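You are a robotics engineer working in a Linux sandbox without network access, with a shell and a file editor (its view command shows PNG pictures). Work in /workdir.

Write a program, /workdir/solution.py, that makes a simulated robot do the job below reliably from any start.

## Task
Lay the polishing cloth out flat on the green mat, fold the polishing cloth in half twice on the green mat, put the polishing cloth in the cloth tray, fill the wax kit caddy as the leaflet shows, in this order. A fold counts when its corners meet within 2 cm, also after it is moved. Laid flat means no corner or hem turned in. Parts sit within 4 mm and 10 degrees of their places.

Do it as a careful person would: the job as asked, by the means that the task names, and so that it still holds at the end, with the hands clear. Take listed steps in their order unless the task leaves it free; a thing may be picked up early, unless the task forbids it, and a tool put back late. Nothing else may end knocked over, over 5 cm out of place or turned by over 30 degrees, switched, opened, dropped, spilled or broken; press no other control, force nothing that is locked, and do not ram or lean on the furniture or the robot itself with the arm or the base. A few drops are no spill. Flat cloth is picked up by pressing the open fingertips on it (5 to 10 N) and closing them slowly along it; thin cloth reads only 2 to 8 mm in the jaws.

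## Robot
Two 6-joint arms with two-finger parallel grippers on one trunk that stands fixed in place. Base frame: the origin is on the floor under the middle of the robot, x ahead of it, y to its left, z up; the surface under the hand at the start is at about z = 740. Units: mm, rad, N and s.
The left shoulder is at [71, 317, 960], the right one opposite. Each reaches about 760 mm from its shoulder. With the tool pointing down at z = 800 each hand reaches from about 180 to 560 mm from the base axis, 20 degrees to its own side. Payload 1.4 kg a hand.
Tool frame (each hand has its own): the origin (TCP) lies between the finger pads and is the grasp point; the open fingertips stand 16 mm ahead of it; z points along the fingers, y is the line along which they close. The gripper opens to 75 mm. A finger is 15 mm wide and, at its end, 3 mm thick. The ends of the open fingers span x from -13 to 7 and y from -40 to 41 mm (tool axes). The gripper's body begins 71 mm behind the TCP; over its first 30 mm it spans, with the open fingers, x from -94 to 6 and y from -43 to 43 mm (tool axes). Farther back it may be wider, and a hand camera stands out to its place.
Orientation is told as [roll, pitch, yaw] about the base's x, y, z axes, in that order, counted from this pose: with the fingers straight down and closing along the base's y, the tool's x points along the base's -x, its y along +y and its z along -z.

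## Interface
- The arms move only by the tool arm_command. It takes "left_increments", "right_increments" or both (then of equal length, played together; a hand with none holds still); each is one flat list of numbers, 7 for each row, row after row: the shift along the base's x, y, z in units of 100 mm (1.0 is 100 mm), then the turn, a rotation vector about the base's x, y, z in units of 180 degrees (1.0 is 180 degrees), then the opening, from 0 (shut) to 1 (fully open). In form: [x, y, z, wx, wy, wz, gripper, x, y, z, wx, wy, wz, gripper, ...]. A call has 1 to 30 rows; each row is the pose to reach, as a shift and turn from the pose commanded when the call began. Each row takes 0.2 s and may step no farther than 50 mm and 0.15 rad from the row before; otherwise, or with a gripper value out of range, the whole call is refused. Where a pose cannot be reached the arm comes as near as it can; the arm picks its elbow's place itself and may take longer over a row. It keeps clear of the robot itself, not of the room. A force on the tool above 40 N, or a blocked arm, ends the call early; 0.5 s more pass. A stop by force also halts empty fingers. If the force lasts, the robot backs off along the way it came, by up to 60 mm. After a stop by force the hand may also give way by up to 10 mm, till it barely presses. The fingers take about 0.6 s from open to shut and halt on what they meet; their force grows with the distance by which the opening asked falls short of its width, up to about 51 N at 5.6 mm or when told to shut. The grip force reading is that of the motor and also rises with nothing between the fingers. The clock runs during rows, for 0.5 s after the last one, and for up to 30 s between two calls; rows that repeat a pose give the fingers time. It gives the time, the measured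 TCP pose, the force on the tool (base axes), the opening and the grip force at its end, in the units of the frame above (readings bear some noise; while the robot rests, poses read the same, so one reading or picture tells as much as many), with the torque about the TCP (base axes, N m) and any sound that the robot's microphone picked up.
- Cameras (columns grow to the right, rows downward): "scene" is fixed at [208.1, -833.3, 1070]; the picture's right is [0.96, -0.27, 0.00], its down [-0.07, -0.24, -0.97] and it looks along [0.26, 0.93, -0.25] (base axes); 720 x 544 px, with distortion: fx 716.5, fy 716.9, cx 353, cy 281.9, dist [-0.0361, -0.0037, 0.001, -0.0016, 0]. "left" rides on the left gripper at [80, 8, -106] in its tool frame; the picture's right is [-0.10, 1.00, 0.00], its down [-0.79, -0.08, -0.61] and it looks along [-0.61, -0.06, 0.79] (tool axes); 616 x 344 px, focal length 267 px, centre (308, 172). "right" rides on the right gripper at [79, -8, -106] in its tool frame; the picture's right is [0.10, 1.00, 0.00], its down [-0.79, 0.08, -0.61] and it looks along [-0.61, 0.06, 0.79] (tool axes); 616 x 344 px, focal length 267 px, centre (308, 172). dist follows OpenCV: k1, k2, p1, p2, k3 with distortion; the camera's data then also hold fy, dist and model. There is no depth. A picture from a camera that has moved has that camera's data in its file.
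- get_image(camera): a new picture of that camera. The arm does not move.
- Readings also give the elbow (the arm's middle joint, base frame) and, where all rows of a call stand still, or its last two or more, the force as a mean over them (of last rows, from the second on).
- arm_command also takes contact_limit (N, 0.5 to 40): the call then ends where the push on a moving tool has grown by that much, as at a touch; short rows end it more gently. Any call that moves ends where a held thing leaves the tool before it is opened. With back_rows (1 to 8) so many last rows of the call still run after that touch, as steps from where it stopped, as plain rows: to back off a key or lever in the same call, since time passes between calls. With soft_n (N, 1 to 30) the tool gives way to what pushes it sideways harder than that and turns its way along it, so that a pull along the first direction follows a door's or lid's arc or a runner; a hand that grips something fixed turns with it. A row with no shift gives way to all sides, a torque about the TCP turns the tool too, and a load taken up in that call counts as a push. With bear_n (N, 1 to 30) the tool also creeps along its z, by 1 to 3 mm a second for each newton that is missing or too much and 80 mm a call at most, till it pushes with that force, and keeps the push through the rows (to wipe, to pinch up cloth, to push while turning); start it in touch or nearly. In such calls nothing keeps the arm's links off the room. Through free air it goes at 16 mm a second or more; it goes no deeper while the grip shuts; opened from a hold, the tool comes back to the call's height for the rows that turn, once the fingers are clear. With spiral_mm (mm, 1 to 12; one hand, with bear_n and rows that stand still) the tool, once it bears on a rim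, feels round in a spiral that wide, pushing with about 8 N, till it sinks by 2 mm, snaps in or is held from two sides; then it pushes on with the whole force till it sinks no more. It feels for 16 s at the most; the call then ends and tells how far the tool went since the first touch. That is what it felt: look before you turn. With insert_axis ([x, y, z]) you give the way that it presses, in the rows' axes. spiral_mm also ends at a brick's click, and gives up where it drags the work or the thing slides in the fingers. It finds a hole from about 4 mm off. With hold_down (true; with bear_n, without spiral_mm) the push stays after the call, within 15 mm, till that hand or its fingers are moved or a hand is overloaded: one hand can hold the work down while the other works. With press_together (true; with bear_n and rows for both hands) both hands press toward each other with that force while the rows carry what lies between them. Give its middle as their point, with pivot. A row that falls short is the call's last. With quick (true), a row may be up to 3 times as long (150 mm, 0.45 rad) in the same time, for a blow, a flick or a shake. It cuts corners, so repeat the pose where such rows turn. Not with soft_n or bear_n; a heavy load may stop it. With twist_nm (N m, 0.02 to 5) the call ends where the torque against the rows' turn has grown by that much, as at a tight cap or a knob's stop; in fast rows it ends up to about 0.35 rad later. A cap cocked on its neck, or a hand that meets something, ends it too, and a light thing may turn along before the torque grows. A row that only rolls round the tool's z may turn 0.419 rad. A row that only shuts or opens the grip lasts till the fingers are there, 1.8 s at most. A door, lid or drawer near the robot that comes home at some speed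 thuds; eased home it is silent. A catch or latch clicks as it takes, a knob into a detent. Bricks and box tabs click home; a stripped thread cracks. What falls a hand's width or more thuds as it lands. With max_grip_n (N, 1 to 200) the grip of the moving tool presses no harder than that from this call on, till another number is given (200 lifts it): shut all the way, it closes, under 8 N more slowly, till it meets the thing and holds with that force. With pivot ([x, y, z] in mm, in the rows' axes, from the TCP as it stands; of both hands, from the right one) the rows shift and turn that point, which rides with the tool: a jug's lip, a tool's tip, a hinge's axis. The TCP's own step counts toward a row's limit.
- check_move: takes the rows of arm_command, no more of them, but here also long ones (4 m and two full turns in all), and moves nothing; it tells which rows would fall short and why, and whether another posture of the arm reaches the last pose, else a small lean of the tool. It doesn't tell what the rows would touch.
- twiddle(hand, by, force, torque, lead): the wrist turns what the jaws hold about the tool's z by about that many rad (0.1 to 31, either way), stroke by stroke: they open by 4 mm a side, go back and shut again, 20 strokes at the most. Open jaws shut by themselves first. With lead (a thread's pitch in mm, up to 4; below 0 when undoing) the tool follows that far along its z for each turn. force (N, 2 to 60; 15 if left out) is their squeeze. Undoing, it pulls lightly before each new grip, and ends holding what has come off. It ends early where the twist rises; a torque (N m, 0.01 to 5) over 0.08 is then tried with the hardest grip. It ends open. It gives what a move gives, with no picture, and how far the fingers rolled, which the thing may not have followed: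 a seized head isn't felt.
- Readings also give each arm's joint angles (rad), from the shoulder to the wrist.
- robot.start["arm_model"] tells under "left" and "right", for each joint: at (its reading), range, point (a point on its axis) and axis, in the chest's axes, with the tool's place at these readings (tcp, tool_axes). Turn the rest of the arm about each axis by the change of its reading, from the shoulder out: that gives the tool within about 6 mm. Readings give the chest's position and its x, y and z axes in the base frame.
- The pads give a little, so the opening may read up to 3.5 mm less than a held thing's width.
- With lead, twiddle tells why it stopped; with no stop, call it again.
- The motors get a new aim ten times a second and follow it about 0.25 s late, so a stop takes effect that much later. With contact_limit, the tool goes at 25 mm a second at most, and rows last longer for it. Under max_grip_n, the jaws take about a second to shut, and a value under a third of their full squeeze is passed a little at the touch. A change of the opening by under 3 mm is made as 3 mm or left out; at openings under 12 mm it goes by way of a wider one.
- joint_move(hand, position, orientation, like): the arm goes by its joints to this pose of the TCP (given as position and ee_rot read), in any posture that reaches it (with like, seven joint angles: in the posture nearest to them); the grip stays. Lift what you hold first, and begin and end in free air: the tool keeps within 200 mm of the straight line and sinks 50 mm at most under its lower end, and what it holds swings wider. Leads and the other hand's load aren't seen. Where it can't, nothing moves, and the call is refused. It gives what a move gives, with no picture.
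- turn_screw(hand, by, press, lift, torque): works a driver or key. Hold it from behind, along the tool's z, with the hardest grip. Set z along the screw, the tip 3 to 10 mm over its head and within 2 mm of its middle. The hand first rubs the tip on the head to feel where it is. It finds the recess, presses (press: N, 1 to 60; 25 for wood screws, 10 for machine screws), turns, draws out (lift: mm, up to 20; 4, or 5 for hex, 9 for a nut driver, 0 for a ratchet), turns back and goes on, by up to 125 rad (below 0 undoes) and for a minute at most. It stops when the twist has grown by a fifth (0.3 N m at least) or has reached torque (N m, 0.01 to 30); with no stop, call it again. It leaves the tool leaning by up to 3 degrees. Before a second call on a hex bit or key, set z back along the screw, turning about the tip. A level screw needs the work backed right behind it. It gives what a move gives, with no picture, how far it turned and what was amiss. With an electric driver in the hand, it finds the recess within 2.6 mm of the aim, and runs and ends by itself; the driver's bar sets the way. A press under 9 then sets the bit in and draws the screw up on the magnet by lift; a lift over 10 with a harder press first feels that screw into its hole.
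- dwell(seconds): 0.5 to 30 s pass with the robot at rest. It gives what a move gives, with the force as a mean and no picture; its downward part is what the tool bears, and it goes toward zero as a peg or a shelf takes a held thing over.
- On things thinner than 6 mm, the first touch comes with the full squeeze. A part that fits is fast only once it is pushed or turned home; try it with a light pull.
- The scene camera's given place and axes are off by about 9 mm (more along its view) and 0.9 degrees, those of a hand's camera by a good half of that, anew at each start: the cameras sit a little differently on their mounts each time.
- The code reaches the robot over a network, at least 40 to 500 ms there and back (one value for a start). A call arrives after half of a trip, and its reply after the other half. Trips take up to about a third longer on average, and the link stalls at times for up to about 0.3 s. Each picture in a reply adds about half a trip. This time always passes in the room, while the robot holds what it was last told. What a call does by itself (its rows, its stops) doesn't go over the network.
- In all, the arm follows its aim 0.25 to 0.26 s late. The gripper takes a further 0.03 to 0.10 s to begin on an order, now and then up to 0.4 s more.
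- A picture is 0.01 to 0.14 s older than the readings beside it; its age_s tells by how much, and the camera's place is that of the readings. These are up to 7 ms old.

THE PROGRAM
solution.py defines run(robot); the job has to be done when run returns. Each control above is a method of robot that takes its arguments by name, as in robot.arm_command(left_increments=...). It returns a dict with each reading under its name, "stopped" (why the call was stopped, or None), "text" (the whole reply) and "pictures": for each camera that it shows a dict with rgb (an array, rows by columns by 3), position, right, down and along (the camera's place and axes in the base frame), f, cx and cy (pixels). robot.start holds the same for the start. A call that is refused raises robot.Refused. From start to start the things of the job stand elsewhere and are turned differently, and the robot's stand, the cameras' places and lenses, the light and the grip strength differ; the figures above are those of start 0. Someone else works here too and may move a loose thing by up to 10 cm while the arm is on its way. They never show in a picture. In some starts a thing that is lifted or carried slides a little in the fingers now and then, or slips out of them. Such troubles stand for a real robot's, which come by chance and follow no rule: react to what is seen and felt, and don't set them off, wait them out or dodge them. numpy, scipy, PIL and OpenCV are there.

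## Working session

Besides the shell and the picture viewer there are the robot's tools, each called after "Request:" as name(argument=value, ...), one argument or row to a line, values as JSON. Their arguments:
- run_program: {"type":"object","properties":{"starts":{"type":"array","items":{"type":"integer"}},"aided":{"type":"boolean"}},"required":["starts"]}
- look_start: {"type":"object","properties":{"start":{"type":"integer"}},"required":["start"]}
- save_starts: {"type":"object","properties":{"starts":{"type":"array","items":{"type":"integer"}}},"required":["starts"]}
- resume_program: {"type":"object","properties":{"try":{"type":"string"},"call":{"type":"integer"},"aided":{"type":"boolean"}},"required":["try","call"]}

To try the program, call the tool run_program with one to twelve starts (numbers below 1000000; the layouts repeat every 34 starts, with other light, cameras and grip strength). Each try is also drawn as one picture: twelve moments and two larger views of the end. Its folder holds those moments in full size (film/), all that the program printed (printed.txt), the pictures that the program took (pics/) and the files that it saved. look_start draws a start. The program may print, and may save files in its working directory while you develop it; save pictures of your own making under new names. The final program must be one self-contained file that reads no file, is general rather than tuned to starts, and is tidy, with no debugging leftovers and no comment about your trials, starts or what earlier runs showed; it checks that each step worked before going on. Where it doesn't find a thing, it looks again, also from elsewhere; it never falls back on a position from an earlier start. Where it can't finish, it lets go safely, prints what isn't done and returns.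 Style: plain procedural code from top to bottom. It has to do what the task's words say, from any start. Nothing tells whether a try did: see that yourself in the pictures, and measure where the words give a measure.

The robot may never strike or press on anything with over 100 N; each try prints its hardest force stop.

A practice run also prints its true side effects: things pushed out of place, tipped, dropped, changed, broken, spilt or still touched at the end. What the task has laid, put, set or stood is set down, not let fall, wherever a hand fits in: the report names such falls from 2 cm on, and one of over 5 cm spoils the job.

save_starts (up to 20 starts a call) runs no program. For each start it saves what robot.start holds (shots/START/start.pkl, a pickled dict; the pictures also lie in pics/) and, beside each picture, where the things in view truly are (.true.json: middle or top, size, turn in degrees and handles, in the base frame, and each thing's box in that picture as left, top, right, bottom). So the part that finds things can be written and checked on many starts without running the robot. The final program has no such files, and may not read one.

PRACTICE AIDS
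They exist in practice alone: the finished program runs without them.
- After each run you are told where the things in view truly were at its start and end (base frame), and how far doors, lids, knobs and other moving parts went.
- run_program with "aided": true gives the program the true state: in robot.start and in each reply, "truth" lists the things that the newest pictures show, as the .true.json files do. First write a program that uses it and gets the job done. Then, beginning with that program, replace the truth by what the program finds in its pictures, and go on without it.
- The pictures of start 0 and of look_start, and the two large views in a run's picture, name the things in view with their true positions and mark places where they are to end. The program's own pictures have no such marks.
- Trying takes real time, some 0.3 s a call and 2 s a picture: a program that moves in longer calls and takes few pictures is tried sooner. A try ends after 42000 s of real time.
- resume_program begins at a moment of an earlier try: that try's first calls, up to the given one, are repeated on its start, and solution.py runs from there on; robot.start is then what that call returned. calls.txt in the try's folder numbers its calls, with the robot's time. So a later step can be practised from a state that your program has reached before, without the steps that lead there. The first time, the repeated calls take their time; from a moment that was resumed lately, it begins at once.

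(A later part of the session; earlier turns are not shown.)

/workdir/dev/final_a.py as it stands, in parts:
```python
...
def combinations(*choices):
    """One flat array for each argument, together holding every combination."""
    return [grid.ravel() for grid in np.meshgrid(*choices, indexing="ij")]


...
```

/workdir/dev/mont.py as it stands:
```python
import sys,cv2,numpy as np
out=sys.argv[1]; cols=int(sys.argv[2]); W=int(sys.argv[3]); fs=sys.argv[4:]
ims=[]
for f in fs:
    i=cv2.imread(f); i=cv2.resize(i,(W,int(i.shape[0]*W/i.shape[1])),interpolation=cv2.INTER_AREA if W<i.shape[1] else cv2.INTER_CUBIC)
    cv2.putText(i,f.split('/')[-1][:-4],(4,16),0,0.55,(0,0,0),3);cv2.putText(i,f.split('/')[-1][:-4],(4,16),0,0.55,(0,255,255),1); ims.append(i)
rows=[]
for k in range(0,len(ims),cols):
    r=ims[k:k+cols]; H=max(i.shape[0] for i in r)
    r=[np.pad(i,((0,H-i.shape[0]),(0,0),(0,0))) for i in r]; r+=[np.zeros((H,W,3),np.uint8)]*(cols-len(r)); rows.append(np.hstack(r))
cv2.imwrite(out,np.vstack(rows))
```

```bash
cd /workdir; grep -n -B16 -A12 'survey("left", corner, 70, 250)' src/p6_fold.py | cut -c1-170; grep -n -A3 "if len(paths) == 2:  #DEV\|if not free.all():  #DEV" src/p*.py | cut -c1-170
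```

```text
322-    """Shut the right hand round the folded cloth's crease, lower after each miss. Gives the leaning pose to go on to, or None."""
323-    upright = plans["upright"]
324-    for height in (10.0, 6.0, 3.0):
325-        if not hover("right", upright):
326-            break
327-        edge = upright["point"] + 15 * way
328-        upright = shifted(upright, edge - (edge_shift("right", edge, -way, np.arange(-20, 21, 4)) + 11) * way - upright["point"])
329-        log("ACT crease", height, (upright["point"] - plans["upright"]["point"]) @ way)  #DEV
330-        if close_round("right", upright, height):
331-            return shifted(plans["leaning"], upright["point"] - plans["upright"]["point"])
332-        let_go()
333-    return None
334-
335-
336-def iron_corner(corner, outward):
337-    """Lay down the top corner of the folded cloth, which may stand up: skim outward over it with shut fingers, and press it."""
338:    outline = survey("left", corner, 70, 250)[0]
339-    if outline is None:
340-        return
341-    corner = outline[np.argmax(outline @ outward - 1000 * (length(outline - corner) > 70))]
342-    plan = next((plan for plan in pinch_options("left", corner - 22 * outward, 0.0, leeway(90)[::2], opening=0.0)), None)
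343-    log("ACT iron", to_local("mat", corner), plan and (int(plan["yaw"] / DEG), int(plan["tilt"] / DEG)))  #DEV
344-    if plan is None or not hover("left", shifted(plan, -28 * outward)):
345-        return
346-    slide("left", goal_pose("left")[0] - 28 * UP, step=14)
347-    press({"left": plan}, BRUSH_PUSH, 5.0)
348-    slide_pressing({"left": 9 * outward}, 2)
349-    ease_off(["left"])
350-    cloth_truth("combed")  #DEV
351-    press({"left": shifted(plan, 15 * outward)}, BRUSH_PUSH, 5.0)
352-    let_go(["left"], 0.0)
353:    survey("left", corner, 70, 250)  #DEV
354-    park("left")
355-
356-
357-def draw_even(ridge, way, outward):
358-    """Draw the folded cloth a little by its crease, leaning forward, so that all layers reach equally far; iron it and let go.
359-
360-    Gives the plan by which the crease can be taken again, or None.
361-    """
362-    plans = towing_plan(ridge, way)
363-    park("left")
364-    plan = plans and take_crease(plans, way)
365-    if not plan:
src/p2_motion.py:369:    if len(paths) == 2:  #DEV
src/p2_motion.py-370-        log("GAP", int(arms_gap("left", paths["left"], paths["right"]).min()))  #DEV
src/p2_motion.py-371-    for _ in range(3):
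src/p2_motion.py-372-        if play(paths):
--
src/p5_cloth.py:121:        if not free.all():  #DEV
src/p5_cloth.py-122-            log("CUT", free)  #DEV
src/p5_cloth.py-123-        drags = {hand: 0.4 * unit(shift) for hand, shift in shifts.items()}
src/p5_cloth.py-124-        if not (free.any() and play({hand: q[free] for hand, q in rows.items()}, grips, 0, BRUSH_PUSH, drags) and free.all()):
```

Request:
run_program(
  starts=[1000,1003,1006,1009,1012,1015,1018,1021,1024,1027,1030,1033],
  aided=false,
)

```text
start 1000: the program ran to its end; ended at 1393 s after 663 calls; force stops 0; side effects: none; picture: runs/040_start1000/film.png
truly, at the start (base frame, mm): polishing cloth middle [472.0, -82.0, 760.0], its own corners [[508.0, -21.0, 744.0], [577.0, -90.0, 755.0], [368.0, -129.0, 744.0], [440.0, -1.0, 744.0]], 27% lying open; green mat top [490.0, -100.0, 743.0], turned -90.0 degrees; tray top [490.0, -455.0, 744.0], turned -90.0 degrees; wax kit caddy middle [585.0, 317.0, 755.0], turned -170.0 degrees; polish bottle middle [451.0, 162.0, 797.0], turned 171.0 degrees; glass rinse bottle middle [400.0, 289.0, 795.0], turned 95.0 degrees; tire gel bottle middle [515.0, 482.0, 790.0], turned -141.0 degrees; detailing brush middle [722.0, 133.0, 806.0], turned -81.0 degrees; car wax tin middle [355.0, 222.0, 763.0], turned -86.0 degrees; buffing pad middle [322.0, 316.0, 767.0], turned 13.0 degrees; waxing pad middle [520.0, 165.0, 767.0], turned -172.0 degrees; cloth tray middle [490.0, -455.0, 754.0], turned -90.0 degrees
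truly, at the end (base frame, mm): polishing cloth middle [516.0, -452.0, 748.0], its own corners [[607.0, -397.0, 745.0], [600.0, -387.0, 753.0], [605.0, -387.0, 752.0], [609.0, -389.0, 745.0]], 27% lying open; green mat top [490.0, -100.0, 743.0], turned -90.0 degrees; tray top [490.0, -455.0, 744.0], turned -90.0 degrees; wax kit caddy middle [584.0, 318.0, 755.0], turned -169.0 degrees; polish bottle middle [671.0, 302.0, 805.0], turned -168.0 degrees; glass rinse bottle middle [607.0, 293.0, 803.0], turned 98.0 degrees; tire gel bottle middle [550.0, 281.0, 798.0], turned -150.0 degrees; detailing brush middle [506.0, 272.0, 810.0], turned -76.0 degrees; car wax tin middle [653.0, 358.0, 771.0], turned -96.0 degrees; buffing pad middle [573.0, 346.0, 775.0], turned 14.0 degrees; waxing pad middle [502.0, 332.0, 775.0], turned -100.0 degrees; cloth tray middle [490.0, -455.0, 754.0], turned -90.0 degrees
  301 s: open up broken off
  498 s: open up broken off
  728 s: open up carried out
  762 s: pull taut carried out
  773 s: the cloth lies flat on the mat
  807 s: fold lengthwise carried out
  905 s: fold crosswise carried out
  997 s: stow carried out
 1005 s: the folded cloth lies in the tray
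 1061 s: the polish bottle stands in the caddy
 1090 s: the glass rinse bottle stands in the caddy
 1174 s: the tire gel bottle stands in the caddy
 1275 s: the detailing brush stands in the caddy
 1309 s: the car wax tin stands in the caddy
 1340 s: the buffing pad stands in the caddy
 1381 s: the waxing pad stands in the caddy
 1388 s: the job is done

start 1003: the program ran to its end; ended at 1096 s after 560 calls; force stops 0; side effects: none; picture: runs/040_start1003/film.png
truly, at the start (base frame, mm): polishing cloth middle [447.0, -37.0, 770.0], its own corners [[482.0, 27.0, 744.0], [528.0, -44.0, 751.0], [339.0, -47.0, 744.0], [471.0, 24.0, 754.0]], 21% lying open; green mat top [440.0, 0.0, 743.0], turned -90.0 degrees; tray top [440.0, -355.0, 744.0], turned -90.0 degrees; wax kit caddy middle [545.0, 350.0, 755.0], turned -94.0 degrees; polish bottle middle [381.0, 246.0, 797.0], turned 162.0 degrees; glass rinse bottle middle [327.0, 415.0, 795.0], turned 177.0 degrees; tire gel bottle middle [396.0, 434.0, 790.0], turned -7.0 degrees; detailing brush middle [713.0, 261.0, 806.0], turned -107.0 degrees; car wax tin middle [305.0, 336.0, 763.0], turned 131.0 degrees; buffing pad middle [418.0, 365.0, 767.0], turned 66.0 degrees; waxing pad middle [450.0, 518.0, 767.0], turned -145.0 degrees; cloth tray middle [440.0, -355.0, 754.0], turned -90.0 degrees
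truly, at the end (base frame, mm): polishing cloth middle [451.0, -353.0, 747.0], its own corners [[533.0, -281.0, 754.0], [525.0, -278.0, 746.0], [527.0, -274.0, 747.0], [531.0, -275.0, 754.0]], 27% lying open; green mat top [440.0, 0.0, 743.0], turned -90.0 degrees; tray top [440.0, -355.0, 744.0], turned -90.0 degrees; wax kit caddy middle [544.0, 350.0, 755.0], turned -94.0 degrees; polish bottle middle [577.0, 427.0, 805.0], turned -177.0 degrees; glass rinse bottle middle [573.0, 366.0, 803.0], turned 155.0 degrees; tire gel bottle middle [569.0, 308.0, 798.0], turned 80.0 degrees; detailing brush middle [566.0, 260.0, 810.0], turned -109.0 degrees; car wax tin middle [520.0, 424.0, 771.0], turned 116.0 degrees; buffing pad middle [514.0, 346.0, 775.0], turned 78.0 degrees; waxing pad middle [510.0, 275.0, 775.0], turned 177.0 degrees; cloth tray middle [440.0, -355.0, 754.0], turned -90.0 degrees
  291 s: open up carried out
  325 s: pull taut carried out
  334 s: the cloth lies flat on the mat
  372 s: fold lengthwise carried out
  573 s: open up carried out
  585 s: the cloth lies flat on the mat
  621 s: fold lengthwise carried out
  716 s: fold crosswise carried out
  800 s: stow carried out
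  806 s: the folded cloth lies in the tray
  862 s: the polish bottle stands in the caddy
  889 s: the glass rinse bottle stands in the caddy
  950 s: the tire gel bottle stands in the caddy
  995 s: the detailing brush stands in the caddy
 1023 s: the car wax tin stands in the caddy
 1050 s: the buffing pad stands in the caddy
 1087 s: the waxing pad stands in the caddy
 1092 s: the job is done

start 1006: the program ran to its end; ended at 3239 s after 1512 calls; force stops 0; side effects: none; picture: runs/040_start1006/film.png
truly, at the start (base frame, mm): polishing cloth middle [441.0, -142.0, 761.0], its own corners [[473.0, -82.0, 744.0], [537.0, -149.0, 750.0], [363.0, -154.0, 744.0], [430.0, -69.0, 757.0]], 25% lying open; green mat top [490.0, -100.0, 743.0], turned -90.0 degrees; tray top [490.0, -455.0, 744.0], turned -90.0 degrees; wax kit caddy middle [591.0, 258.0, 755.0], turned -88.0 degrees; polish bottle middle [477.0, 195.0, 797.0], turned -169.0 degrees; glass rinse bottle middle [406.0, 331.0, 795.0], turned -99.0 degrees; tire gel bottle middle [463.0, 261.0, 790.0], turned -7.0 degrees; detailing brush middle [748.0, 161.0, 806.0], turned -105.0 degrees; car wax tin middle [345.0, 177.0, 763.0], turned -85.0 degrees; buffing pad middle [473.0, 391.0, 767.0], turned -180.0 degrees; waxing pad middle [364.0, 258.0, 767.0], turned -56.0 degrees; cloth tray middle [490.0, -455.0, 754.0], turned -90.0 degrees
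truly, at the end (base frame, mm): polishing cloth middle [451.0, -107.0, 748.0], its own corners [[392.0, -235.0, 744.0], [603.0, -43.0, 747.0], [362.0, 95.0, 744.0], [569.0, -169.0, 754.0]], 55% lying open; green mat top [490.0, -100.0, 743.0], turned -90.0 degrees; tray top [490.0, -455.0, 744.0], turned -90.0 degrees; wax kit caddy middle [591.0, 258.0, 755.0], turned -88.0 degrees; polish bottle middle [477.0, 195.0, 797.0], turned -169.0 degrees; glass rinse bottle middle [406.0, 331.0, 795.0], turned -99.0 degrees; tire gel bottle middle [463.0, 261.0, 790.0], turned -7.0 degrees; detailing brush middle [748.0, 161.0, 806.0], turned -105.0 degrees; car wax tin middle [345.0, 177.0, 763.0], turned -85.0 degrees; buffing pad middle [473.0, 391.0, 767.0], turned -180.0 degrees; waxing pad middle [364.0, 258.0, 767.0], turned -56.0 degrees; cloth tray middle [490.0, -455.0, 754.0], turned -90.0 degrees
  292 s: open up carried out
  323 s: pull taut carried out
  334 s: the cloth lies flat on the mat
  370 s: fold lengthwise carried out
  596 s: open up carried out
  607 s: the cloth lies flat on the mat
  651 s: fold lengthwise carried out
  806 s: open up broken off
 1046 s: open up carried out
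 1076 s: pull taut carried out
 1088 s: the cloth lies flat on the mat
 1137 s: fold lengthwise carried out
 1467 s: open up carried out
 1498 s: pull taut carried out
 1509 s: the cloth lies flat on the mat
 1540 s: fold lengthwise carried out
 1600 s: fold crosswise broken off
 1826 s: open up carried out
 1857 s: pull taut carried out
 1886 s: pull taut carried out
 1916 s: pull taut carried out
 1945 s: pull taut carried out
 2260 s: open up carried out
 2291 s: pull taut carried out
 2320 s: pull taut carried out
 2350 s: pull taut carried out
 2361 s: the cloth lies flat on the mat
 2396 s: fold lengthwise carried out
 2405 s: fold crosswise broken off
 2534 s: open up broken off
 2852 s: open up carried out
 2880 s: pull taut carried out
 2894 s: the cloth lies flat on the mat
 2935 s: fold lengthwise carried out
 2983 s: fold crosswise broken off
 3223 s: open up carried out
 3234 s: stopped (the cloth could not be laid flat); not done: lay the cloth flat, fold it twice and put it in the tray; fill the caddy

start 1009: the program ran to its end; ended at 1154 s after 517 calls; force stops 0; side effects: none; picture: runs/040_start1009/film.png
truly, at the start (base frame, mm): polishing cloth middle [394.0, -34.0, 763.0], its own corners [[423.0, 26.0, 744.0], [493.0, -30.0, 753.0], [316.0, -74.0, 744.0], [387.0, 39.0, 744.0]], 27% lying open; green mat top [390.0, 0.0, 743.0], turned -90.0 degrees; tray top [390.0, -355.0, 744.0], turned -90.0 degrees; wax kit caddy middle [460.0, 353.0, 755.0], turned -80.0 degrees; polish bottle middle [319.0, 265.0, 797.0], turned -11.0 degrees; glass rinse bottle middle [683.0, 318.0, 795.0], turned -63.0 degrees; tire gel bottle middle [236.0, 426.0, 790.0], turned -173.0 degrees; detailing brush middle [598.0,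 276.0, 806.0], turned -126.0 degrees; car wax tin middle [252.0, 348.0, 763.0], turned 158.0 degrees; buffing pad middle [284.0, 543.0, 767.0], turned -25.0 degrees; waxing pad middle [451.0, 571.0, 767.0], turned -165.0 degrees; drying block middle [598.0, 276.0, 755.0], turned -126.0 degrees; cloth tray middle [390.0, -355.0, 754.0], turned -90.0 degrees
truly, at the end (base frame, mm): polishing cloth middle [409.0, -349.0, 748.0], its own corners [[500.0, -296.0, 745.0], [500.0, -292.0, 757.0], [502.0, -286.0, 748.0], [501.0, -287.0, 747.0]], 27% lying open; green mat top [390.0, 0.0, 743.0], turned -90.0 degrees; tray top [386.0, -359.0, 744.0], turned -90.0 degrees; wax kit caddy middle [460.0, 353.0, 755.0], turned -80.0 degrees; polish bottle middle [473.0, 436.0, 805.0], turned 14.0 degrees; glass rinse bottle middle [484.0, 378.0, 803.0], turned -48.0 degrees; tire gel bottle middle [494.0, 320.0, 798.0], turned 127.0 degrees; detailing brush middle [504.0, 272.0, 810.0], turned -125.0 degrees; car wax tin middle [421.0, 422.0, 771.0], turned 111.0 degrees; buffing pad middle [431.0, 345.0, 775.0], turned -113.0 degrees; waxing pad middle [445.0, 274.0, 775.0], turned 154.0 degrees; cloth tray middle [386.0, -359.0, 754.0], turned -90.0 degrees
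  278 s: open up broken off
  516 s: open up carried out
  552 s: pull taut carried out
  566 s: the cloth lies flat on the mat
  615 s: fold lengthwise carried out
  716 s: fold crosswise carried out
  813 s: stow carried out
  820 s: the folded cloth lies in the tray
  876 s: the polish bottle stands in the caddy
  917 s: the glass rinse bottle stands in the caddy
  965 s: the tire gel bottle stands in the caddy
 1018 s: the detailing brush stands in the caddy
 1064 s: the car wax tin stands in the caddy
 1097 s: the buffing pad stands in the caddy
 1143 s: the waxing pad stands in the caddy
 1149 s: the job is done

start 1012: the program ran to its end; ended at 1602 s after 743 calls; force stops 0; side effects: none; picture: runs/040_start1012/film.png
truly, at the start (base frame, mm): polishing cloth middle [388.0, -115.0, 766.0], its own corners [[379.0, -45.0, 744.0], [471.0, -80.0, 745.0], [307.0, -186.0, 744.0], [374.0, -54.0, 745.0]], 25% lying open; green mat top [440.0, -50.0, 743.0], turned -90.0 degrees; tray top [440.0, -405.0, 744.0], turned -90.0 degrees; wax kit caddy middle [643.0, 324.0, 755.0], turned 171.0 degrees; polish bottle middle [457.0, 212.0, 797.0], turned -174.0 degrees; glass rinse bottle middle [318.0, 467.0, 795.0], turned -76.0 degrees; tire gel bottle middle [686.0, 51.0, 790.0], turned 159.0 degrees; detailing brush middle [665.0, 170.0, 806.0], turned -105.0 degrees; car wax tin middle [433.0, 311.0, 763.0], turned 155.0 degrees; buffing pad middle [396.0, 393.0, 767.0], turned 176.0 degrees; waxing pad middle [296.0, 292.0, 767.0], turned 22.0 degrees
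truly, at the end (base frame, mm): polishing cloth middle [457.0, -396.0, 748.0], its own corners [[544.0, -328.0, 748.0], [539.0, -322.0, 755.0], [539.0, -325.0, 755.0], [540.0, -331.0, 745.0]], 27% lying open; green mat top [440.0, -50.0, 743.0], turned -90.0 degrees; tray top [440.0, -405.0, 744.0], turned -90.0 degrees; wax kit caddy middle [641.0, 322.0, 755.0], turned 171.0 degrees; polish bottle middle [714.0, 279.0, 805.0], turned -159.0 degrees; glass rinse bottle middle [658.0, 288.0, 803.0], turned -107.0 degrees; tire gel bottle middle [595.0, 296.0, 798.0], turned 179.0 degrees; detailing brush middle [551.0, 308.0, 810.0], turned -95.0 degrees; car wax tin middle [716.0, 337.0, 771.0], turned 92.0 degrees; buffing pad middle [640.0, 353.0, 775.0], turned 141.0 degrees; waxing pad middle [569.0, 361.0, 775.0], turned 122.0 degrees; cloth tray middle [440.0, -405.0, 754.0], turned -90.0 degrees
  271 s: open up carried out
  300 s: pull taut carried out
  311 s: the cloth lies flat on the mat
  363 s: fold lengthwise carried out
  450 s: fold crosswise broken off
  731 s: open up carried out
  766 s: pull taut carried out
  966 s: open up carried out
  999 s: pull taut carried out
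 1030 s: pull taut carried out
 1042 s: the cloth lies flat on the mat
 1098 s: fold lengthwise carried out
 1200 s: fold crosswise carried out
 1284 s: stow carried out
 1291 s: the folded cloth lies in the tray
 1356 s: the polish bottle stands in the caddy
 1393 s: the glass rinse bottle stands in the caddy
 1424 s: the tire gel bottle stands in the caddy
 1460 s: the detailing brush stands in the caddy
 1510 s: the car wax tin stands in the caddy
 1545 s: the buffing pad stands in the caddy
 1590 s: the waxing pad stands in the caddy
 1597 s: the job is done

start 1015: the program ran to its end; ended at 3263 s after 1410 calls; force stops 0; side effects: none; picture: runs/040_start1015/film.png
truly, at the start (base frame, mm): polishing cloth middle [460.0, -52.0, 764.0], its own corners [[498.0, 6.0, 744.0], [552.0, -74.0, 750.0], [367.0, -65.0, 744.0], [481.0, 21.0, 744.0]], 27% lying open; green mat top [490.0, -100.0, 743.0], turned -90.0 degrees; tray top [490.0, -455.0, 744.0], turned -90.0 degrees; wax kit caddy middle [646.0, 349.0, 755.0], turned 66.0 degrees; polish bottle middle [439.0, 196.0, 797.0], turned 44.0 degrees; glass rinse bottle middle [480.0, 382.0, 795.0], turned -78.0 degrees; tire gel bottle middle [587.0, 149.0, 790.0], turned -45.0 degrees; detailing brush middle [719.0, 105.0, 806.0], turned -82.0 degrees; car wax tin middle [362.0, 192.0, 763.0], turned -95.0 degrees; buffing pad middle [382.0, 375.0, 767.0], turned -82.0 degrees; waxing pad middle [347.0, 298.0, 767.0], turned -36.0 degrees
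truly, at the end (base frame, mm): polishing cloth middle [490.0, -90.0, 744.0], its own corners [[621.0, -276.0, 753.0], [645.0, 68.0, 744.0], [354.0, 100.0, 746.0], [328.0, -258.0, 744.0]], 100% lying open; green mat top [490.0, -100.0, 743.0], turned -90.0 degrees; tray top [490.0, -455.0, 744.0], turned -90.0 degrees; wax kit caddy middle [646.0, 349.0, 755.0], turned 66.0 degrees; polish bottle middle [439.0, 196.0, 797.0], turned 44.0 degrees; glass rinse bottle middle [480.0, 382.0, 795.0], turned -78.0 degrees; tire gel bottle middle [587.0, 149.0, 790.0], turned -45.0 degrees; detailing brush middle [720.0, 105.0, 806.0], turned -82.0 degrees; car wax tin middle [362.0, 192.0, 763.0], turned -95.0 degrees; buffing pad middle [382.0, 375.0, 767.0], turned -82.0 degrees; waxing pad middle [347.0, 298.0, 767.0], turned -36.0 degrees; cloth tray middle [490.0, -455.0, 754.0], turned -90.0 degrees
  313 s: open up carried out
  347 s: pull taut carried out
  380 s: pull taut carried out
  419 s: pull taut carried out
  455 s: pull taut carried out
  469 s: the cloth lies flat on the mat
  505 s: fold lengthwise carried out
  882 s: open up carried out
  892 s: the cloth lies flat on the mat
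  931 s: fold lengthwise carried out
 1306 s: open up carried out
 1319 s: the cloth lies flat on the mat
 1359 s: fold lengthwise carried out
 1724 s: open up carried out
 1758 s: pull taut carried out
 1793 s: pull taut carried out
 1826 s: pull taut carried out
 1838 s: the cloth lies flat on the mat
 1871 s: fold lengthwise carried out
 2126 s: open up carried out
 2156 s: pull taut carried out
 2168 s: the cloth lies flat on the mat
 2203 s: fold lengthwise carried out
 2274 s: fold crosswise broken off
 2485 s: open up broken off
 2716 s: open up carried out
 2751 s: pull taut carried out
 2763 s: the cloth lies flat on the mat
 2803 s: fold lengthwise carried out
 2879 s: fold crosswise broken off
 3110 s: open up carried out
 3145 s: pull taut carried out
 3178 s: pull taut carried out
 3211 s: pull taut carried out
 3245 s: pull taut carried out
 3258 s: stopped (the cloth could not be laid flat); not done: lay the cloth flat, fold it twice and put it in the tray; fill the caddy

start 1018: the program ran to its end; ended at 2905 s after 1309 calls; force stops 0; side effects: none; picture: runs/040_start1018/film.png
truly, at the start (base frame, mm): polishing cloth middle [351.0, -166.0, 765.0], its own corners [[389.0, -116.0, 744.0], [434.0, -184.0, 751.0], [250.0, -180.0, 744.0], [362.0, -97.0, 744.0]], 23% lying open; green mat top [390.0, -100.0, 743.0], turned -90.0 degrees; tray top [390.0, -455.0, 744.0], turned -90.0 degrees; wax kit caddy middle [589.0, 288.0, 755.0], turned -167.0 degrees; polish bottle middle [413.0, 309.0, 797.0], turned 121.0 degrees; glass rinse bottle middle [342.0, 318.0, 795.0], turned 74.0 degrees; tire gel bottle middle [403.0, 422.0, 790.0], turned 165.0 degrees; detailing brush middle [629.0, 145.0, 806.0], turned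 -123.0 degrees; car wax tin middle [531.0, 142.0, 763.0], turned 170.0 degrees; buffing pad middle [279.0, 392.0, 767.0], turned -119.0 degrees; waxing pad middle [289.0, 205.0, 767.0], turned -168.0 degrees; cloth tray middle [390.0, -455.0, 754.0], turned -90.0 degrees
truly, at the end (base frame, mm): polishing cloth middle [410.0, -453.0, 748.0], its own corners [[499.0, -380.0, 753.0], [492.0, -381.0, 750.0], [493.0, -394.0, 746.0], [496.0, -389.0, 752.0]], 27% lying open; green mat top [390.0, -100.0, 743.0], turned -90.0 degrees; tray top [390.0, -458.0, 744.0], turned -91.0 degrees; wax kit caddy middle [594.0, 277.0, 755.0], turned -163.0 degrees; polish bottle middle [378.0, 292.0, 760.0], turned 112.0 degrees; glass rinse bottle middle [341.0, 319.0, 795.0], turned 73.0 degrees; tire gel bottle middle [403.0, 422.0, 790.0], turned 165.0 degrees; detailing brush middle [629.0, 145.0, 806.0], turned -123.0 degrees; car wax tin middle [535.0, 145.0, 763.0], turned 174.0 degrees; buffing pad middle [279.0, 392.0, 767.0], turned -119.0 degrees; waxing pad middle [289.0, 205.0, 767.0], turned -168.0 degrees; cloth tray middle [390.0, -458.0, 754.0], turned -91.0 degrees
  320 s: open up carried out
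  561 s: open up carried out
  592 s: pull taut carried out
  648 s: open up broken off
  935 s: open up carried out
  968 s: pull taut carried out
 1001 s: pull taut carried out
 1033 s: pull taut carried out
 1067 s: pull taut carried out
 1313 s: open up broken off
 1473 s: open up broken off
 1687 s: open up carried out
 1723 s: pull taut carried out
 1761 s: pull taut carried out
 1797 s: pull taut carried out
 1835 s: pull taut carried out
 2084 s: open up carried out
 2115 s: pull taut carried out
 2126 s: the cloth lies flat on the mat
 2158 s: fold lengthwise carried out
 2272 s: fold crosswise carried out
 2505 s: open up carried out
 2538 s: pull taut carried out
 2549 s: the cloth lies flat on the mat
 2581 s: fold lengthwise carried out
 2691 s: fold crosswise carried out
 2775 s: stow carried out
 2781 s: the folded cloth lies in the tray
 2900 s: stopped (the polish bottle is not in the caddy); not done: fill the caddy

start 1021: the program ran to its end; ended at 3055 s after 1387 calls; force stops 0; side effects: none; picture: runs/040_start1021/film.png
truly, at the start (base frame, mm): polishing cloth middle [450.0, -166.0, 762.0], its own corners [[504.0, -107.0, 744.0], [541.0, -196.0, 750.0], [363.0, -160.0, 744.0], [467.0, -101.0, 745.0]], 25% lying open; green mat top [490.0, -200.0, 743.0], turned -90.0 degrees; tray top [490.0, -555.0, 744.0], turned -90.0 degrees; wax kit caddy middle [592.0, 177.0, 755.0], turned -96.0 degrees; polish bottle middle [457.0, 300.0, 797.0], turned -69.0 degrees; glass rinse bottle middle [369.0, 351.0, 795.0], turned 49.0 degrees; tire gel bottle middle [722.0, 158.0, 790.0], turned -87.0 degrees; detailing brush middle [722.0, 75.0, 806.0], turned -99.0 degrees; car wax tin middle [411.0, 77.0, 763.0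], turned -35.0 degrees; buffing pad middle [435.0, 218.0, 767.0], turned 82.0 degrees; waxing pad middle [362.0, 187.0, 767.0], turned -89.0 degrees
truly, at the end (base frame, mm): polishing cloth middle [430.0, -96.0, 746.0], its own corners [[621.0, -137.0, 747.0], [324.0, 4.0, 744.0], [296.0, 37.0, 741.0], [616.0, -104.0, 751.0]], 52% lying open; green mat top [490.0, -200.0, 743.0], turned -90.0 degrees; tray top [490.0, -555.0, 744.0], turned -90.0 degrees; wax kit caddy middle [592.0, 177.0, 755.0], turned -96.0 degrees; polish bottle middle [457.0, 300.0, 797.0], turned -69.0 degrees; glass rinse bottle middle [369.0, 351.0, 795.0], turned 49.0 degrees; tire gel bottle middle [722.0, 158.0, 790.0], turned -87.0 degrees; detailing brush middle [722.0, 75.0, 806.0], turned -99.0 degrees; car wax tin middle [411.0, 77.0, 763.0], turned -35.0 degrees; buffing pad middle [435.0, 218.0, 767.0], turned 82.0 degrees; waxing pad middle [362.0, 187.0, 767.0], turned -89.0 degrees; cloth tray middle [490.0, -555.0, 754.0], turned -90.0 degrees
  293 s: open up carried out
  328 s: pull taut carried out
  555 s: open up carried out
  588 s: pull taut carried out
  620 s: pull taut carried out
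  653 s: pull taut carried out
  685 s: pull taut carried out
  854 s: open up broken off
 1177 s: open up carried out
 1211 s: pull taut carried out
 1244 s: pull taut carried out
 1275 s: pull taut carried out
 1308 s: pull taut carried out
 1477 s: open up carried out
 1508 s: pull taut carried out
 1517 s: the cloth lies flat on the mat
 1563 s: fold lengthwise carried out
 1630 s: fold crosswise broken off
 1923 s: open up carried out
 1955 s: pull taut carried out
 1986 s: pull taut carried out
 1996 s: the cloth lies flat on the mat
 2046 s: fold lengthwise carried out
 2137 s: fold crosswise broken off
 2297 s: open up broken off
 2629 s: open up carried out
 2660 s: pull taut carried out
 2671 s: the cloth lies flat on the mat
 2712 s: fold lengthwise carried out
 2774 s: fold crosswise broken off
 2986 s: open up carried out
 2996 s: the cloth lies flat on the mat
 3040 s: fold lengthwise carried out
 3052 s: stopped (the cloth could not be laid flat); not done: lay the cloth flat, fold it twice and put it in the tray; fill the caddy

start 1024: the program ran to its end; ended at 3075 s after 1320 calls; force stops 0; side effects: none; picture: runs/040_start1024/film.png
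truly, at the start (base frame, mm): polishing cloth middle [337.0, -153.0, 762.0], its own corners [[360.0, -83.0, 744.0], [425.0, -149.0, 751.0], [248.0, -175.0, 744.0], [312.0, -75.0, 744.0]], 24% lying open; green mat top [390.0, -100.0, 743.0], turned -90.0 degrees; tray top [390.0, -455.0, 744.0], turned -90.0 degrees; wax kit caddy middle [534.0, 318.0, 755.0], turned 103.0 degrees; polish bottle middle [380.0, 207.0, 797.0], turned 167.0 degrees; glass rinse bottle middle [318.0, 456.0, 795.0], turned 12.0 degrees; tire gel bottle middle [479.0, 145.0, 790.0], turned 3.0 degrees; detailing brush middle [616.0, 119.0, 806.0], turned -89.0 degrees; car wax tin middle [289.0, 181.0, 763.0], turned -94.0 degrees; buffing pad middle [256.0, 255.0, 767.0], turned 77.0 degrees; waxing pad middle [261.0, 346.0, 767.0], turned -127.0 degrees; drying block middle [616.0, 119.0, 755.0], turned -89.0 degrees; cloth tray middle [390.0, -455.0, 754.0], turned -90.0 degrees
truly, at the end (base frame, mm): polishing cloth middle [393.0, -91.0, 745.0], its own corners [[574.0, -148.0, 745.0], [300.0, 62.0, 764.0], [286.0, 70.0, 747.0], [573.0, -144.0, 744.0]], 52% lying open; green mat top [390.0, -100.0, 743.0], turned -90.0 degrees; tray top [390.0, -455.0, 744.0], turned -90.0 degrees; wax kit caddy middle [534.0, 318.0, 755.0], turned 103.0 degrees; polish bottle middle [380.0, 207.0, 797.0], turned 167.0 degrees; glass rinse bottle middle [318.0, 456.0, 795.0], turned 12.0 degrees; tire gel bottle middle [484.0, 147.0, 790.0], turned 9.0 degrees; detailing brush middle [616.0, 119.0, 806.0], turned -89.0 degrees; car wax tin middle [289.0, 181.0, 763.0], turned -94.0 degrees; buffing pad middle [256.0, 255.0, 767.0], turned 77.0 degrees; waxing pad middle [261.0, 346.0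, 767.0], turned -127.0 degrees; cloth tray middle [390.0, -455.0, 754.0], turned -90.0 degrees
  306 s: open up carried out
  337 s: pull taut carried out
  347 s: the cloth lies flat on the mat
  378 s: fold lengthwise carried out
  476 s: fold crosswise carried out
  r = _umath_linalg.det(a, signature=signature)
  515 s: stow broken off
  749 s: open up carried out
  778 s: pull taut carried out
  992 s: open up broken off
 1186 s: open up broken off
 1398 s: open up broken off
 1651 s: open up carried out
 1682 s: pull taut carried out
 1692 s: the cloth lies flat on the mat
 1725 s: fold lengthwise carried out
 1796 s: fold crosswise broken off
 2015 s: open up carried out
 2027 s: the cloth lies flat on the mat
 2065 s: fold lengthwise carried out
 2124 s: fold crosswise broken off
 2315 s: open up broken off
 2537 s: open up carried out
 2569 s: pull taut carried out
 2581 s: the cloth lies flat on the mat
 2617 s: fold lengthwise carried out
 2720 s: fold crosswise carried out
 2975 s: open up carried out
 3004 s: pull taut carried out
 3015 s: the cloth lies flat on the mat
 3061 s: fold lengthwise carried out
 3072 s: stopped (the cloth could not be laid flat); not done: lay the cloth flat, fold it twice and put it in the tray; fill the caddy

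start 1027: the program ran to its end; ended at 3121 s after 1204 calls; force stops 0; side effects: none; picture: runs/040_start1027/film.png
truly, at the start (base frame, mm): polishing cloth middle [418.0, 170.0, 760.0], its own corners [[464.0, 241.0, 744.0], [524.0, 157.0, 772.0], [326.0, 135.0, 744.0], [382.0, 237.0, 744.0]], 24% lying open; tray top [440.0, -205.0, 744.0], turned -90.0 degrees; wax kit caddy middle [528.0, 525.0, 755.0], turned -98.0 degrees; polish bottle middle [676.0, 562.0, 797.0], turned 71.0 degrees; glass rinse bottle middle [393.0, 539.0, 795.0], turned -167.0 degrees; tire gel bottle middle [262.0, 670.0, 790.0], turned 96.0 degrees; detailing brush middle [689.0, 409.0, 806.0], turned -112.0 degrees; car wax tin middle [319.0, 425.0, 763.0], turned 47.0 degrees; buffing pad middle [323.0, 620.0, 767.0], turned 86.0 degrees; waxing pad middle [313.0, 508.0, 767.0], turned -93.0 degrees; cloth tray middle [440.0, -205.0, 754.0], turned -90.0 degrees
truly, at the end (base frame, mm): polishing cloth middle [428.0, 122.0, 745.0], its own corners [[305.0, 319.0, 744.0], [266.0, -24.0, 759.0], [551.0, -73.0, 747.0], [598.0, 280.0, 749.0]], 100% lying open; green mat top [440.0, 150.0, 743.0], turned -90.0 degrees; tray top [440.0, -205.0, 744.0], turned -90.0 degrees; wax kit caddy middle [528.0, 525.0, 755.0], turned -98.0 degrees; polish bottle middle [676.0, 562.0, 797.0], turned 71.0 degrees; glass rinse bottle middle [393.0, 539.0, 795.0], turned -167.0 degrees; tire gel bottle middle [262.0, 670.0, 790.0], turned 96.0 degrees; detailing brush middle [689.0, 409.0, 806.0], turned -112.0 degrees; car wax tin middle [319.0, 425.0, 763.0], turned 47.0 degrees; buffing pad middle [323.0, 620.0, 767.0], turned 86.0 degrees; waxing pad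 middle [313.0, 508.0, 767.0], turned -93.0 degrees
  338 s: open up carried out
  376 s: pull taut carried out
  416 s: pull taut carried out
  433 s: the cloth lies flat on the mat
  472 s: fold lengthwise carried out
  699 s: open up broken off
  963 s: open up carried out
 1000 s: pull taut carried out
 1042 s: pull taut carried out
 1079 s: pull taut carried out
 1118 s: pull taut carried out
 1362 s: open up broken off
 1614 s: open up broken off
 1930 s: open up broken off
 2154 s: open up broken off
 2341 s: open up broken off
 2588 s: open up carried out
 2628 s: pull taut carried out
 2662 s: pull taut carried out
 2698 s: pull taut carried out
 2731 s: pull taut carried out
 2934 s: open up carried out
 2974 s: pull taut carried out
 3017 s: pull taut carried out
 3056 s: pull taut carried out
 3100 s: pull taut carried out
 3116 s: stopped (the cloth could not be laid flat); not done: lay the cloth flat, fold it twice and put it in the tray; fill the caddy

start 1030: the program ran to its end; ended at 930 s after 413 calls; force stops 0; side effects: none; picture: runs/040_start1030/film.png
truly, at the start (base frame, mm): polishing cloth middle [424.0, 66.0, 761.0], its own corners [[438.0, 130.0, 744.0], [518.0, 83.0, 748.0], [351.0, 13.0, 744.0], [393.0, 153.0, 744.0]], 28% lying open; tray top [440.0, -305.0, 744.0], turned -90.0 degrees; wax kit caddy middle [633.0, 466.0, 755.0], turned -18.0 degrees; polish bottle middle [436.0, 462.0, 797.0], turned 162.0 degrees; glass rinse bottle middle [303.0, 419.0, 795.0], turned -113.0 degrees; tire gel bottle middle [434.0, 331.0, 790.0], turned -18.0 degrees; detailing brush middle [603.0, 314.0, 806.0], turned -85.0 degrees; car wax tin middle [279.0, 341.0, 763.0], turned -95.0 degrees; buffing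 pad middle [344.0, 617.0, 767.0], turned -103.0 degrees; waxing pad middle [333.0, 511.0, 767.0], turned -42.0 degrees; drying block middle [603.0, 314.0, 755.0], turned -85.0 degrees; cloth tray middle [440.0, -305.0, 754.0], turned -90.0 degrees
truly, at the end (base frame, mm): polishing cloth middle [458.0, -294.0, 748.0], its own corners [[542.0, -219.0, 750.0], [539.0, -222.0, 748.0], [542.0, -230.0, 745.0], [541.0, -224.0, 752.0]], 27% lying open; green mat top [440.0, 50.0, 743.0], turned -90.0 degrees; tray top [440.0, -305.0, 744.0], turned -90.0 degrees; wax kit caddy middle [633.0, 466.0, 755.0], turned -18.0 degrees; polish bottle middle [564.0, 519.0, 805.0], turned 165.0 degrees; glass rinse bottle middle [625.0, 501.0, 803.0], turned -156.0 degrees; tire gel bottle middle [681.0, 482.0, 798.0], turned 25.0 degrees; detailing brush middle [726.0, 470.0, 810.0], turned -69.0 degrees; car wax tin middle [552.0, 462.0, 771.0], turned 159.0 degrees; buffing pad middle [626.0, 437.0, 775.0], turned -139.0 degrees; waxing pad middle [695.0, 415.0, 775.0], turned -84.0 degrees; cloth tray middle [440.0, -305.0, 754.0], turned -90.0 degrees
  311 s: open up carried out
  347 s: pull taut carried out
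  364 s: the cloth lies flat on the mat
  402 s: fold lengthwise carried out
  495 s: fold crosswise carried out
  589 s: stow carried out
  595 s: the folded cloth lies in the tray
  646 s: the polish bottle stands in the caddy
  682 s: the glass rinse bottle stands in the caddy
  729 s: the tire gel bottle stands in the caddy
  792 s: the detailing brush stands in the caddy
  828 s: the car wax tin stands in the caddy
  868 s: the buffing pad stands in the caddy
  918 s: the waxing pad stands in the caddy
  925 s: the job is done

start 1033: the program ran to its end; ended at 812 s after 414 calls; force stops 0; side effects: none; picture: runs/040_start1033/film.png
truly, at the start (base frame, mm): polishing cloth middle [341.0, 65.0, 763.0], its own corners [[359.0, 125.0, 744.0], [430.0, 78.0, 750.0], [276.0, 23.0, 744.0], [317.0, 143.0, 744.0]], 26% lying open; green mat top [390.0, 150.0, 743.0], turned -90.0 degrees; tray top [390.0, -205.0, 744.0], turned -90.0 degrees; wax kit caddy middle [519.0, 603.0, 755.0], turned 67.0 degrees; polish bottle middle [352.0, 419.0, 797.0], turned -61.0 degrees; glass rinse bottle middle [362.0, 596.0, 795.0], turned -157.0 degrees; tire gel bottle middle [325.0, 708.0, 790.0], turned -68.0 degrees; detailing brush middle [671.0, 353.0, 806.0], turned -101.0 degrees; car wax tin middle [242.0, 445.0, 763.0], turned 123.0 degrees; buffing pad middle [257.0, 635.0, 767.0], turned -132.0 degrees; waxing pad middle [423.0, 413.0, 767.0], turned -173.0 degrees; cloth tray middle [390.0, -205.0, 754.0], turned -90.0 degrees; drying block middle [671.0, 353.0, 755.0], turned -101.0 degrees
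truly, at the end (base frame, mm): polishing cloth middle [401.0, -195.0, 748.0], its own corners [[487.0, -132.0, 745.0], [484.0, -130.0, 750.0], [493.0, -128.0, 748.0], [489.0, -128.0, 746.0]], 27% lying open; green mat top [390.0, 150.0, 743.0], turned -90.0 degrees; tray top [390.0, -205.0, 744.0], turned -90.0 degrees; wax kit caddy middle [517.0, 603.0, 755.0], turned 66.0 degrees; polish bottle middle [455.0, 541.0, 805.0], turned -51.0 degrees; glass rinse bottle middle [480.0, 596.0, 803.0], turned -162.0 degrees; tire gel bottle middle [505.0, 651.0, 798.0], turned -82.0 degrees; detailing brush middle [526.0, 695.0, 810.0], turned -64.0 degrees; car wax tin middle [514.0, 522.0, 771.0], turned 39.0 degrees; buffing pad middle [543.0, 595.0, 775.0], turned -116.0 degrees; waxing pad middle [571.0, 661.0, 775.0], turned -125.0 degrees; cloth tray middle [390.0, -205.0, 754.0], turned -90.0 degrees
  270 s: open up carried out
  302 s: pull taut carried out
  314 s: the cloth lies flat on the mat
  345 s: fold lengthwise carried out
  440 s: fold crosswise carried out
  523 s: stow carried out
  527 s: the folded cloth lies in the tray
  570 s: the polish bottle stands in the caddy
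  596 s: the glass rinse bottle stands in the caddy
  622 s: the tire gel bottle stands in the caddy
  668 s: the detailing brush stands in the caddy
  716 s: the car wax tin stands in the caddy
  756 s: the buffing pad stands in the caddy
  800 s: the waxing pad stands in the caddy
  808 s: the job is done
```

```bash
cd /workdir; cmp solution.py dev/final_a.py && echo same; python3 - <<'EOF'
import numpy as np, itertools
H=dict(polish=(-80,30,805),rinse=(-20,30,803),gel=(38,30,798),brush=(88,30,810),tin=(-74,-28,771),buff=(4,-28,775),wax=(76,-28,775))
R={1000:([[607,-397,745],[600,-387,753],[605,-387,752],[609,-389,745]],(490,-455),(584,318,-169),[(671,302,805),(607,293,803),(550,281,798),(506,272,810),(653,358,771),(573,346,775),(502,332,775)]),
1003:([[533,-281,754],[525,-278,746],[527,-274,747],[531,-275,754]],(440,-355),(544,350,-94),[(577,427,805),(573,366,803),(569,308,798),(566,260,810),(520,424,771),(514,346,775),(510,275,775)]),
1009:([[500,-296,745],[500,-292,757],[502,-286,748],[501,-287,747]],(386,-359),(460,353,-80),[(473,436,805),(484,378,803),(494,320,798),(504,272,810),(421,422,771),(431,345,775),(445,274,775)]),
1012:([[544,-328,748],[539,-322,755],[539,-325,755],[540,-331,745]],(440,-405),(641,322,171),[(714,279,805),(658,288,803),(595,296,798),(551,308,810),(716,337,771),(640,353,775),(569,361,775)]),
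1030:([[542,-219,750],[539,-222,748],[542,-230,745],[541,-224,752]],(440,-305),(633,466,-18),[(564,519,805),(625,501,803),(681,482,798),(726,470,810),(552,462,771),(626,437,775),(695,415,775)]),
1033:([[487,-132,745],[484,-130,750],[493,-128,748],[489,-128,746]],(390,-205),(517,603,66),[(455,541,805),(480,596,803),(505,651,798),(526,695,810),(514,522,771),(543,595,775),(571,661,775)])}
for s,(c,t,cad,p) in R.items():
    c=np.array(c,float); a=np.radians(cad[2]); M=np.array([[np.cos(a),-np.sin(a)],[np.sin(a),np.cos(a)]])
    d=[np.linalg.norm(M.T@(np.array(q[:2])-cad[:2])-h[:2]) for q,h in zip(p,H.values())]
    print(s,'corner spread %.0f'%max(np.linalg.norm(x-y) for x,y in itertools.combinations(c,2)),'corner from tray middle',np.abs(c[:,:2]-t).max(0),'parts off',np.round(d,1),'dz',[q[2]-h[2] for q,h in zip(p,H.values())])
EOF
ls runs/040_start1018; ls runs/040_start1018/film; tail -62 runs/040_start1018/calls.txt | head -40 | tr '\n' ';'; echo; ls runs/040_start1018/pics | grep png | sort -n | tail -32 | tr '\n' ' '; for s in 1000 1006 1015 1018; do grep -i "force\|fell\|fall\|slip\|drop" runs/040_start$s/printed.txt | head -3; done
```

```text
same
1000 corner spread 15 corner from tray middle [119.  68.] parts off [3.3 2.4 2.4 2.7 2.3 2.2 2.3] dz [0, 0, 0, 0, 0, 0, 0]
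1003 corner spread 12 corner from tray middle [93. 81.] parts off [2.6 3.  3.  1.8 2.2 2.7 1.4] dz [0, 0, 0, 0, 0, 0, 0]
1009 corner spread 13 corner from tray middle [116.  73.] parts off [2.8 2.1 2.3 0.9 1.7 2.3 0.9] dz [0, 0, 0, 0, 0, 0, 0]
1012 corner spread 13 corner from tray middle [104.  83.] parts off [1.6 2.3 4.4 2.5 2.7 3.1 1.4] dz [0, 0, 0, 0, 0, 0, 0]
1030 corner spread 12 corner from tray middle [102.  86.] parts off [2.2 1.8 2.7 2.7 2.  2.4 1.9] dz [0, 0, 0, 0, 0, 0, 0]
1033 corner spread 9 corner from tray middle [103.  77.] parts off [2.3 1.7 1.1 0.9 2.5 1.2 2.5] dz [0, 0, 0, 0, 0, 0, 0]
calls.txt
film
film.png
pics
printed.txt
solution.py
00_0s.png
01_59s.png
02_157s.png
03_262s.png
04_417s.png
05_659s.png
06_1008s.png
07_1247s.png
08_1538s.png
09_1893s.png
10_2598s.png
11_2905s.png
1248 2807.2 s get_image;1249 2808.5 s arm_command;1250 2809.8 s arm_command;1251 2810.6 s arm_command;1252 2811.5 s arm_command;1253 2814.1 s arm_command;1254 2815.6 s arm_command;1255 2815.7 s get_image;1256 2817.6 s arm_command;1257 2819.5 s arm_command;1258 2823.9 s arm_command;1259 2824.0 s get_image;1260 2826.7 s arm_command;1261 2826.8 s get_image;1262 2829.1 s arm_command;1263 2829.2 s get_image;1264 2833.3 s arm_command;1265 2833.5 s get_image;1266 2835.7 s arm_command;1267 2835.9 s get_image;1268 2839.3 s arm_command;1269 2839.5 s get_image;1270 2840.9 s arm_command;1271 2841.0 s get_image;1272 2844.2 s arm_command;1273 2844.3 s get_image;1274 2846.7 s arm_command;1275 2846.9 s get_image;1276 2850.2 s arm_command;1277 2850.4 s get_image;1278 2851.8 s arm_command;1279 2852.0 s get_image;1280 2857.4 s arm_command;1281 2857.5 s get_image;1282 2858.9 s arm_command;1283 2860.1 s arm_command;1284 2861.0 s arm_command;1285 2864.2 s arm_command;1286 2865.9 s arm_command;1287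 2867.2 s arm_command;
1261_right.png 1263_right.png 1265_right.png 1267_right.png 1275_left.png 1306_right.png 1308_right.png 1311_left.png 1313_left.png 1315_left.png 1317_left.png 1319_left.png 1326_left.png 1330_left.png 1332_left.png 1334_left.png 1336_left.png 1338_left.png 1340_left.png 1342_left.png 1344_left.png 1346_left.png 1348_left.png 1350_left.png 1352_left.png 1360_left.png 1362_left.png 1364_left.png 1367_left.png 1376_left.png 1378_left.png 1380_left.png 
```

```bash
cd /workdir; python3 dev/mont.py view/m.png 4 440 runs/040_start1018/pics/{1317,1319,1326,1330,1332,1338,1352,1360,1362,1364,1367,1376}_left.png; python3 - <<'EOF'
import numpy as np
H=np.array([(-80,30),(-20,30),(38,30),(88,30),(-74,-28),(4,-28),(76,-28)],float)
P=np.array([(714,279),(658,288),(595,296),(551,308),(716,337),(640,353),(569,361)],float)
a,b=H-H.mean(0),P-P.mean(0); t=np.arctan2((a[:,0]*b[:,1]-a[:,1]*b[:,0]).sum(),(a*b).sum()); M=np.array([[np.cos(t),-np.sin(t)],[np.sin(t),np.cos(t)]])
print('1012 residuals to the hole pattern',np.linalg.norm(a@M.T-b,axis=1).round(1),np.degrees(t))
EOF
python3 - <<'EOF'
import cv2,numpy as np
ims=[]
for s in (1000,1003,1009,1012,1030,1033):
    i=cv2.imread(f'/workdir/runs/040_start{s}/film.png'); print(i.shape)
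    i=i[int(i.shape[0]*0.55):]; i=cv2.resize(i,(900,int(i.shape[0]*900/i.shape[1])),interpolation=cv2.INTER_AREA); cv2.putText(i,str(s),(6,24),0,0.8,(0,255,255),2); ims.append(i)
cv2.imwrite('/workdir/view/ends.png',np.vstack([np.hstack(ims[k:k+2]) for k in (0,2,4)]))
EOF
```

```text
1012 residuals to the hole pattern [0.5 3.1 3.5 3.2 1.7 3.  0.7] 170.82305422719486
(1000, 1280, 3)
(1000, 1280, 3)
(1000, 1280, 3)
(1000, 1280, 3)
(1000, 1280, 3)
(1000, 1280, 3)
```

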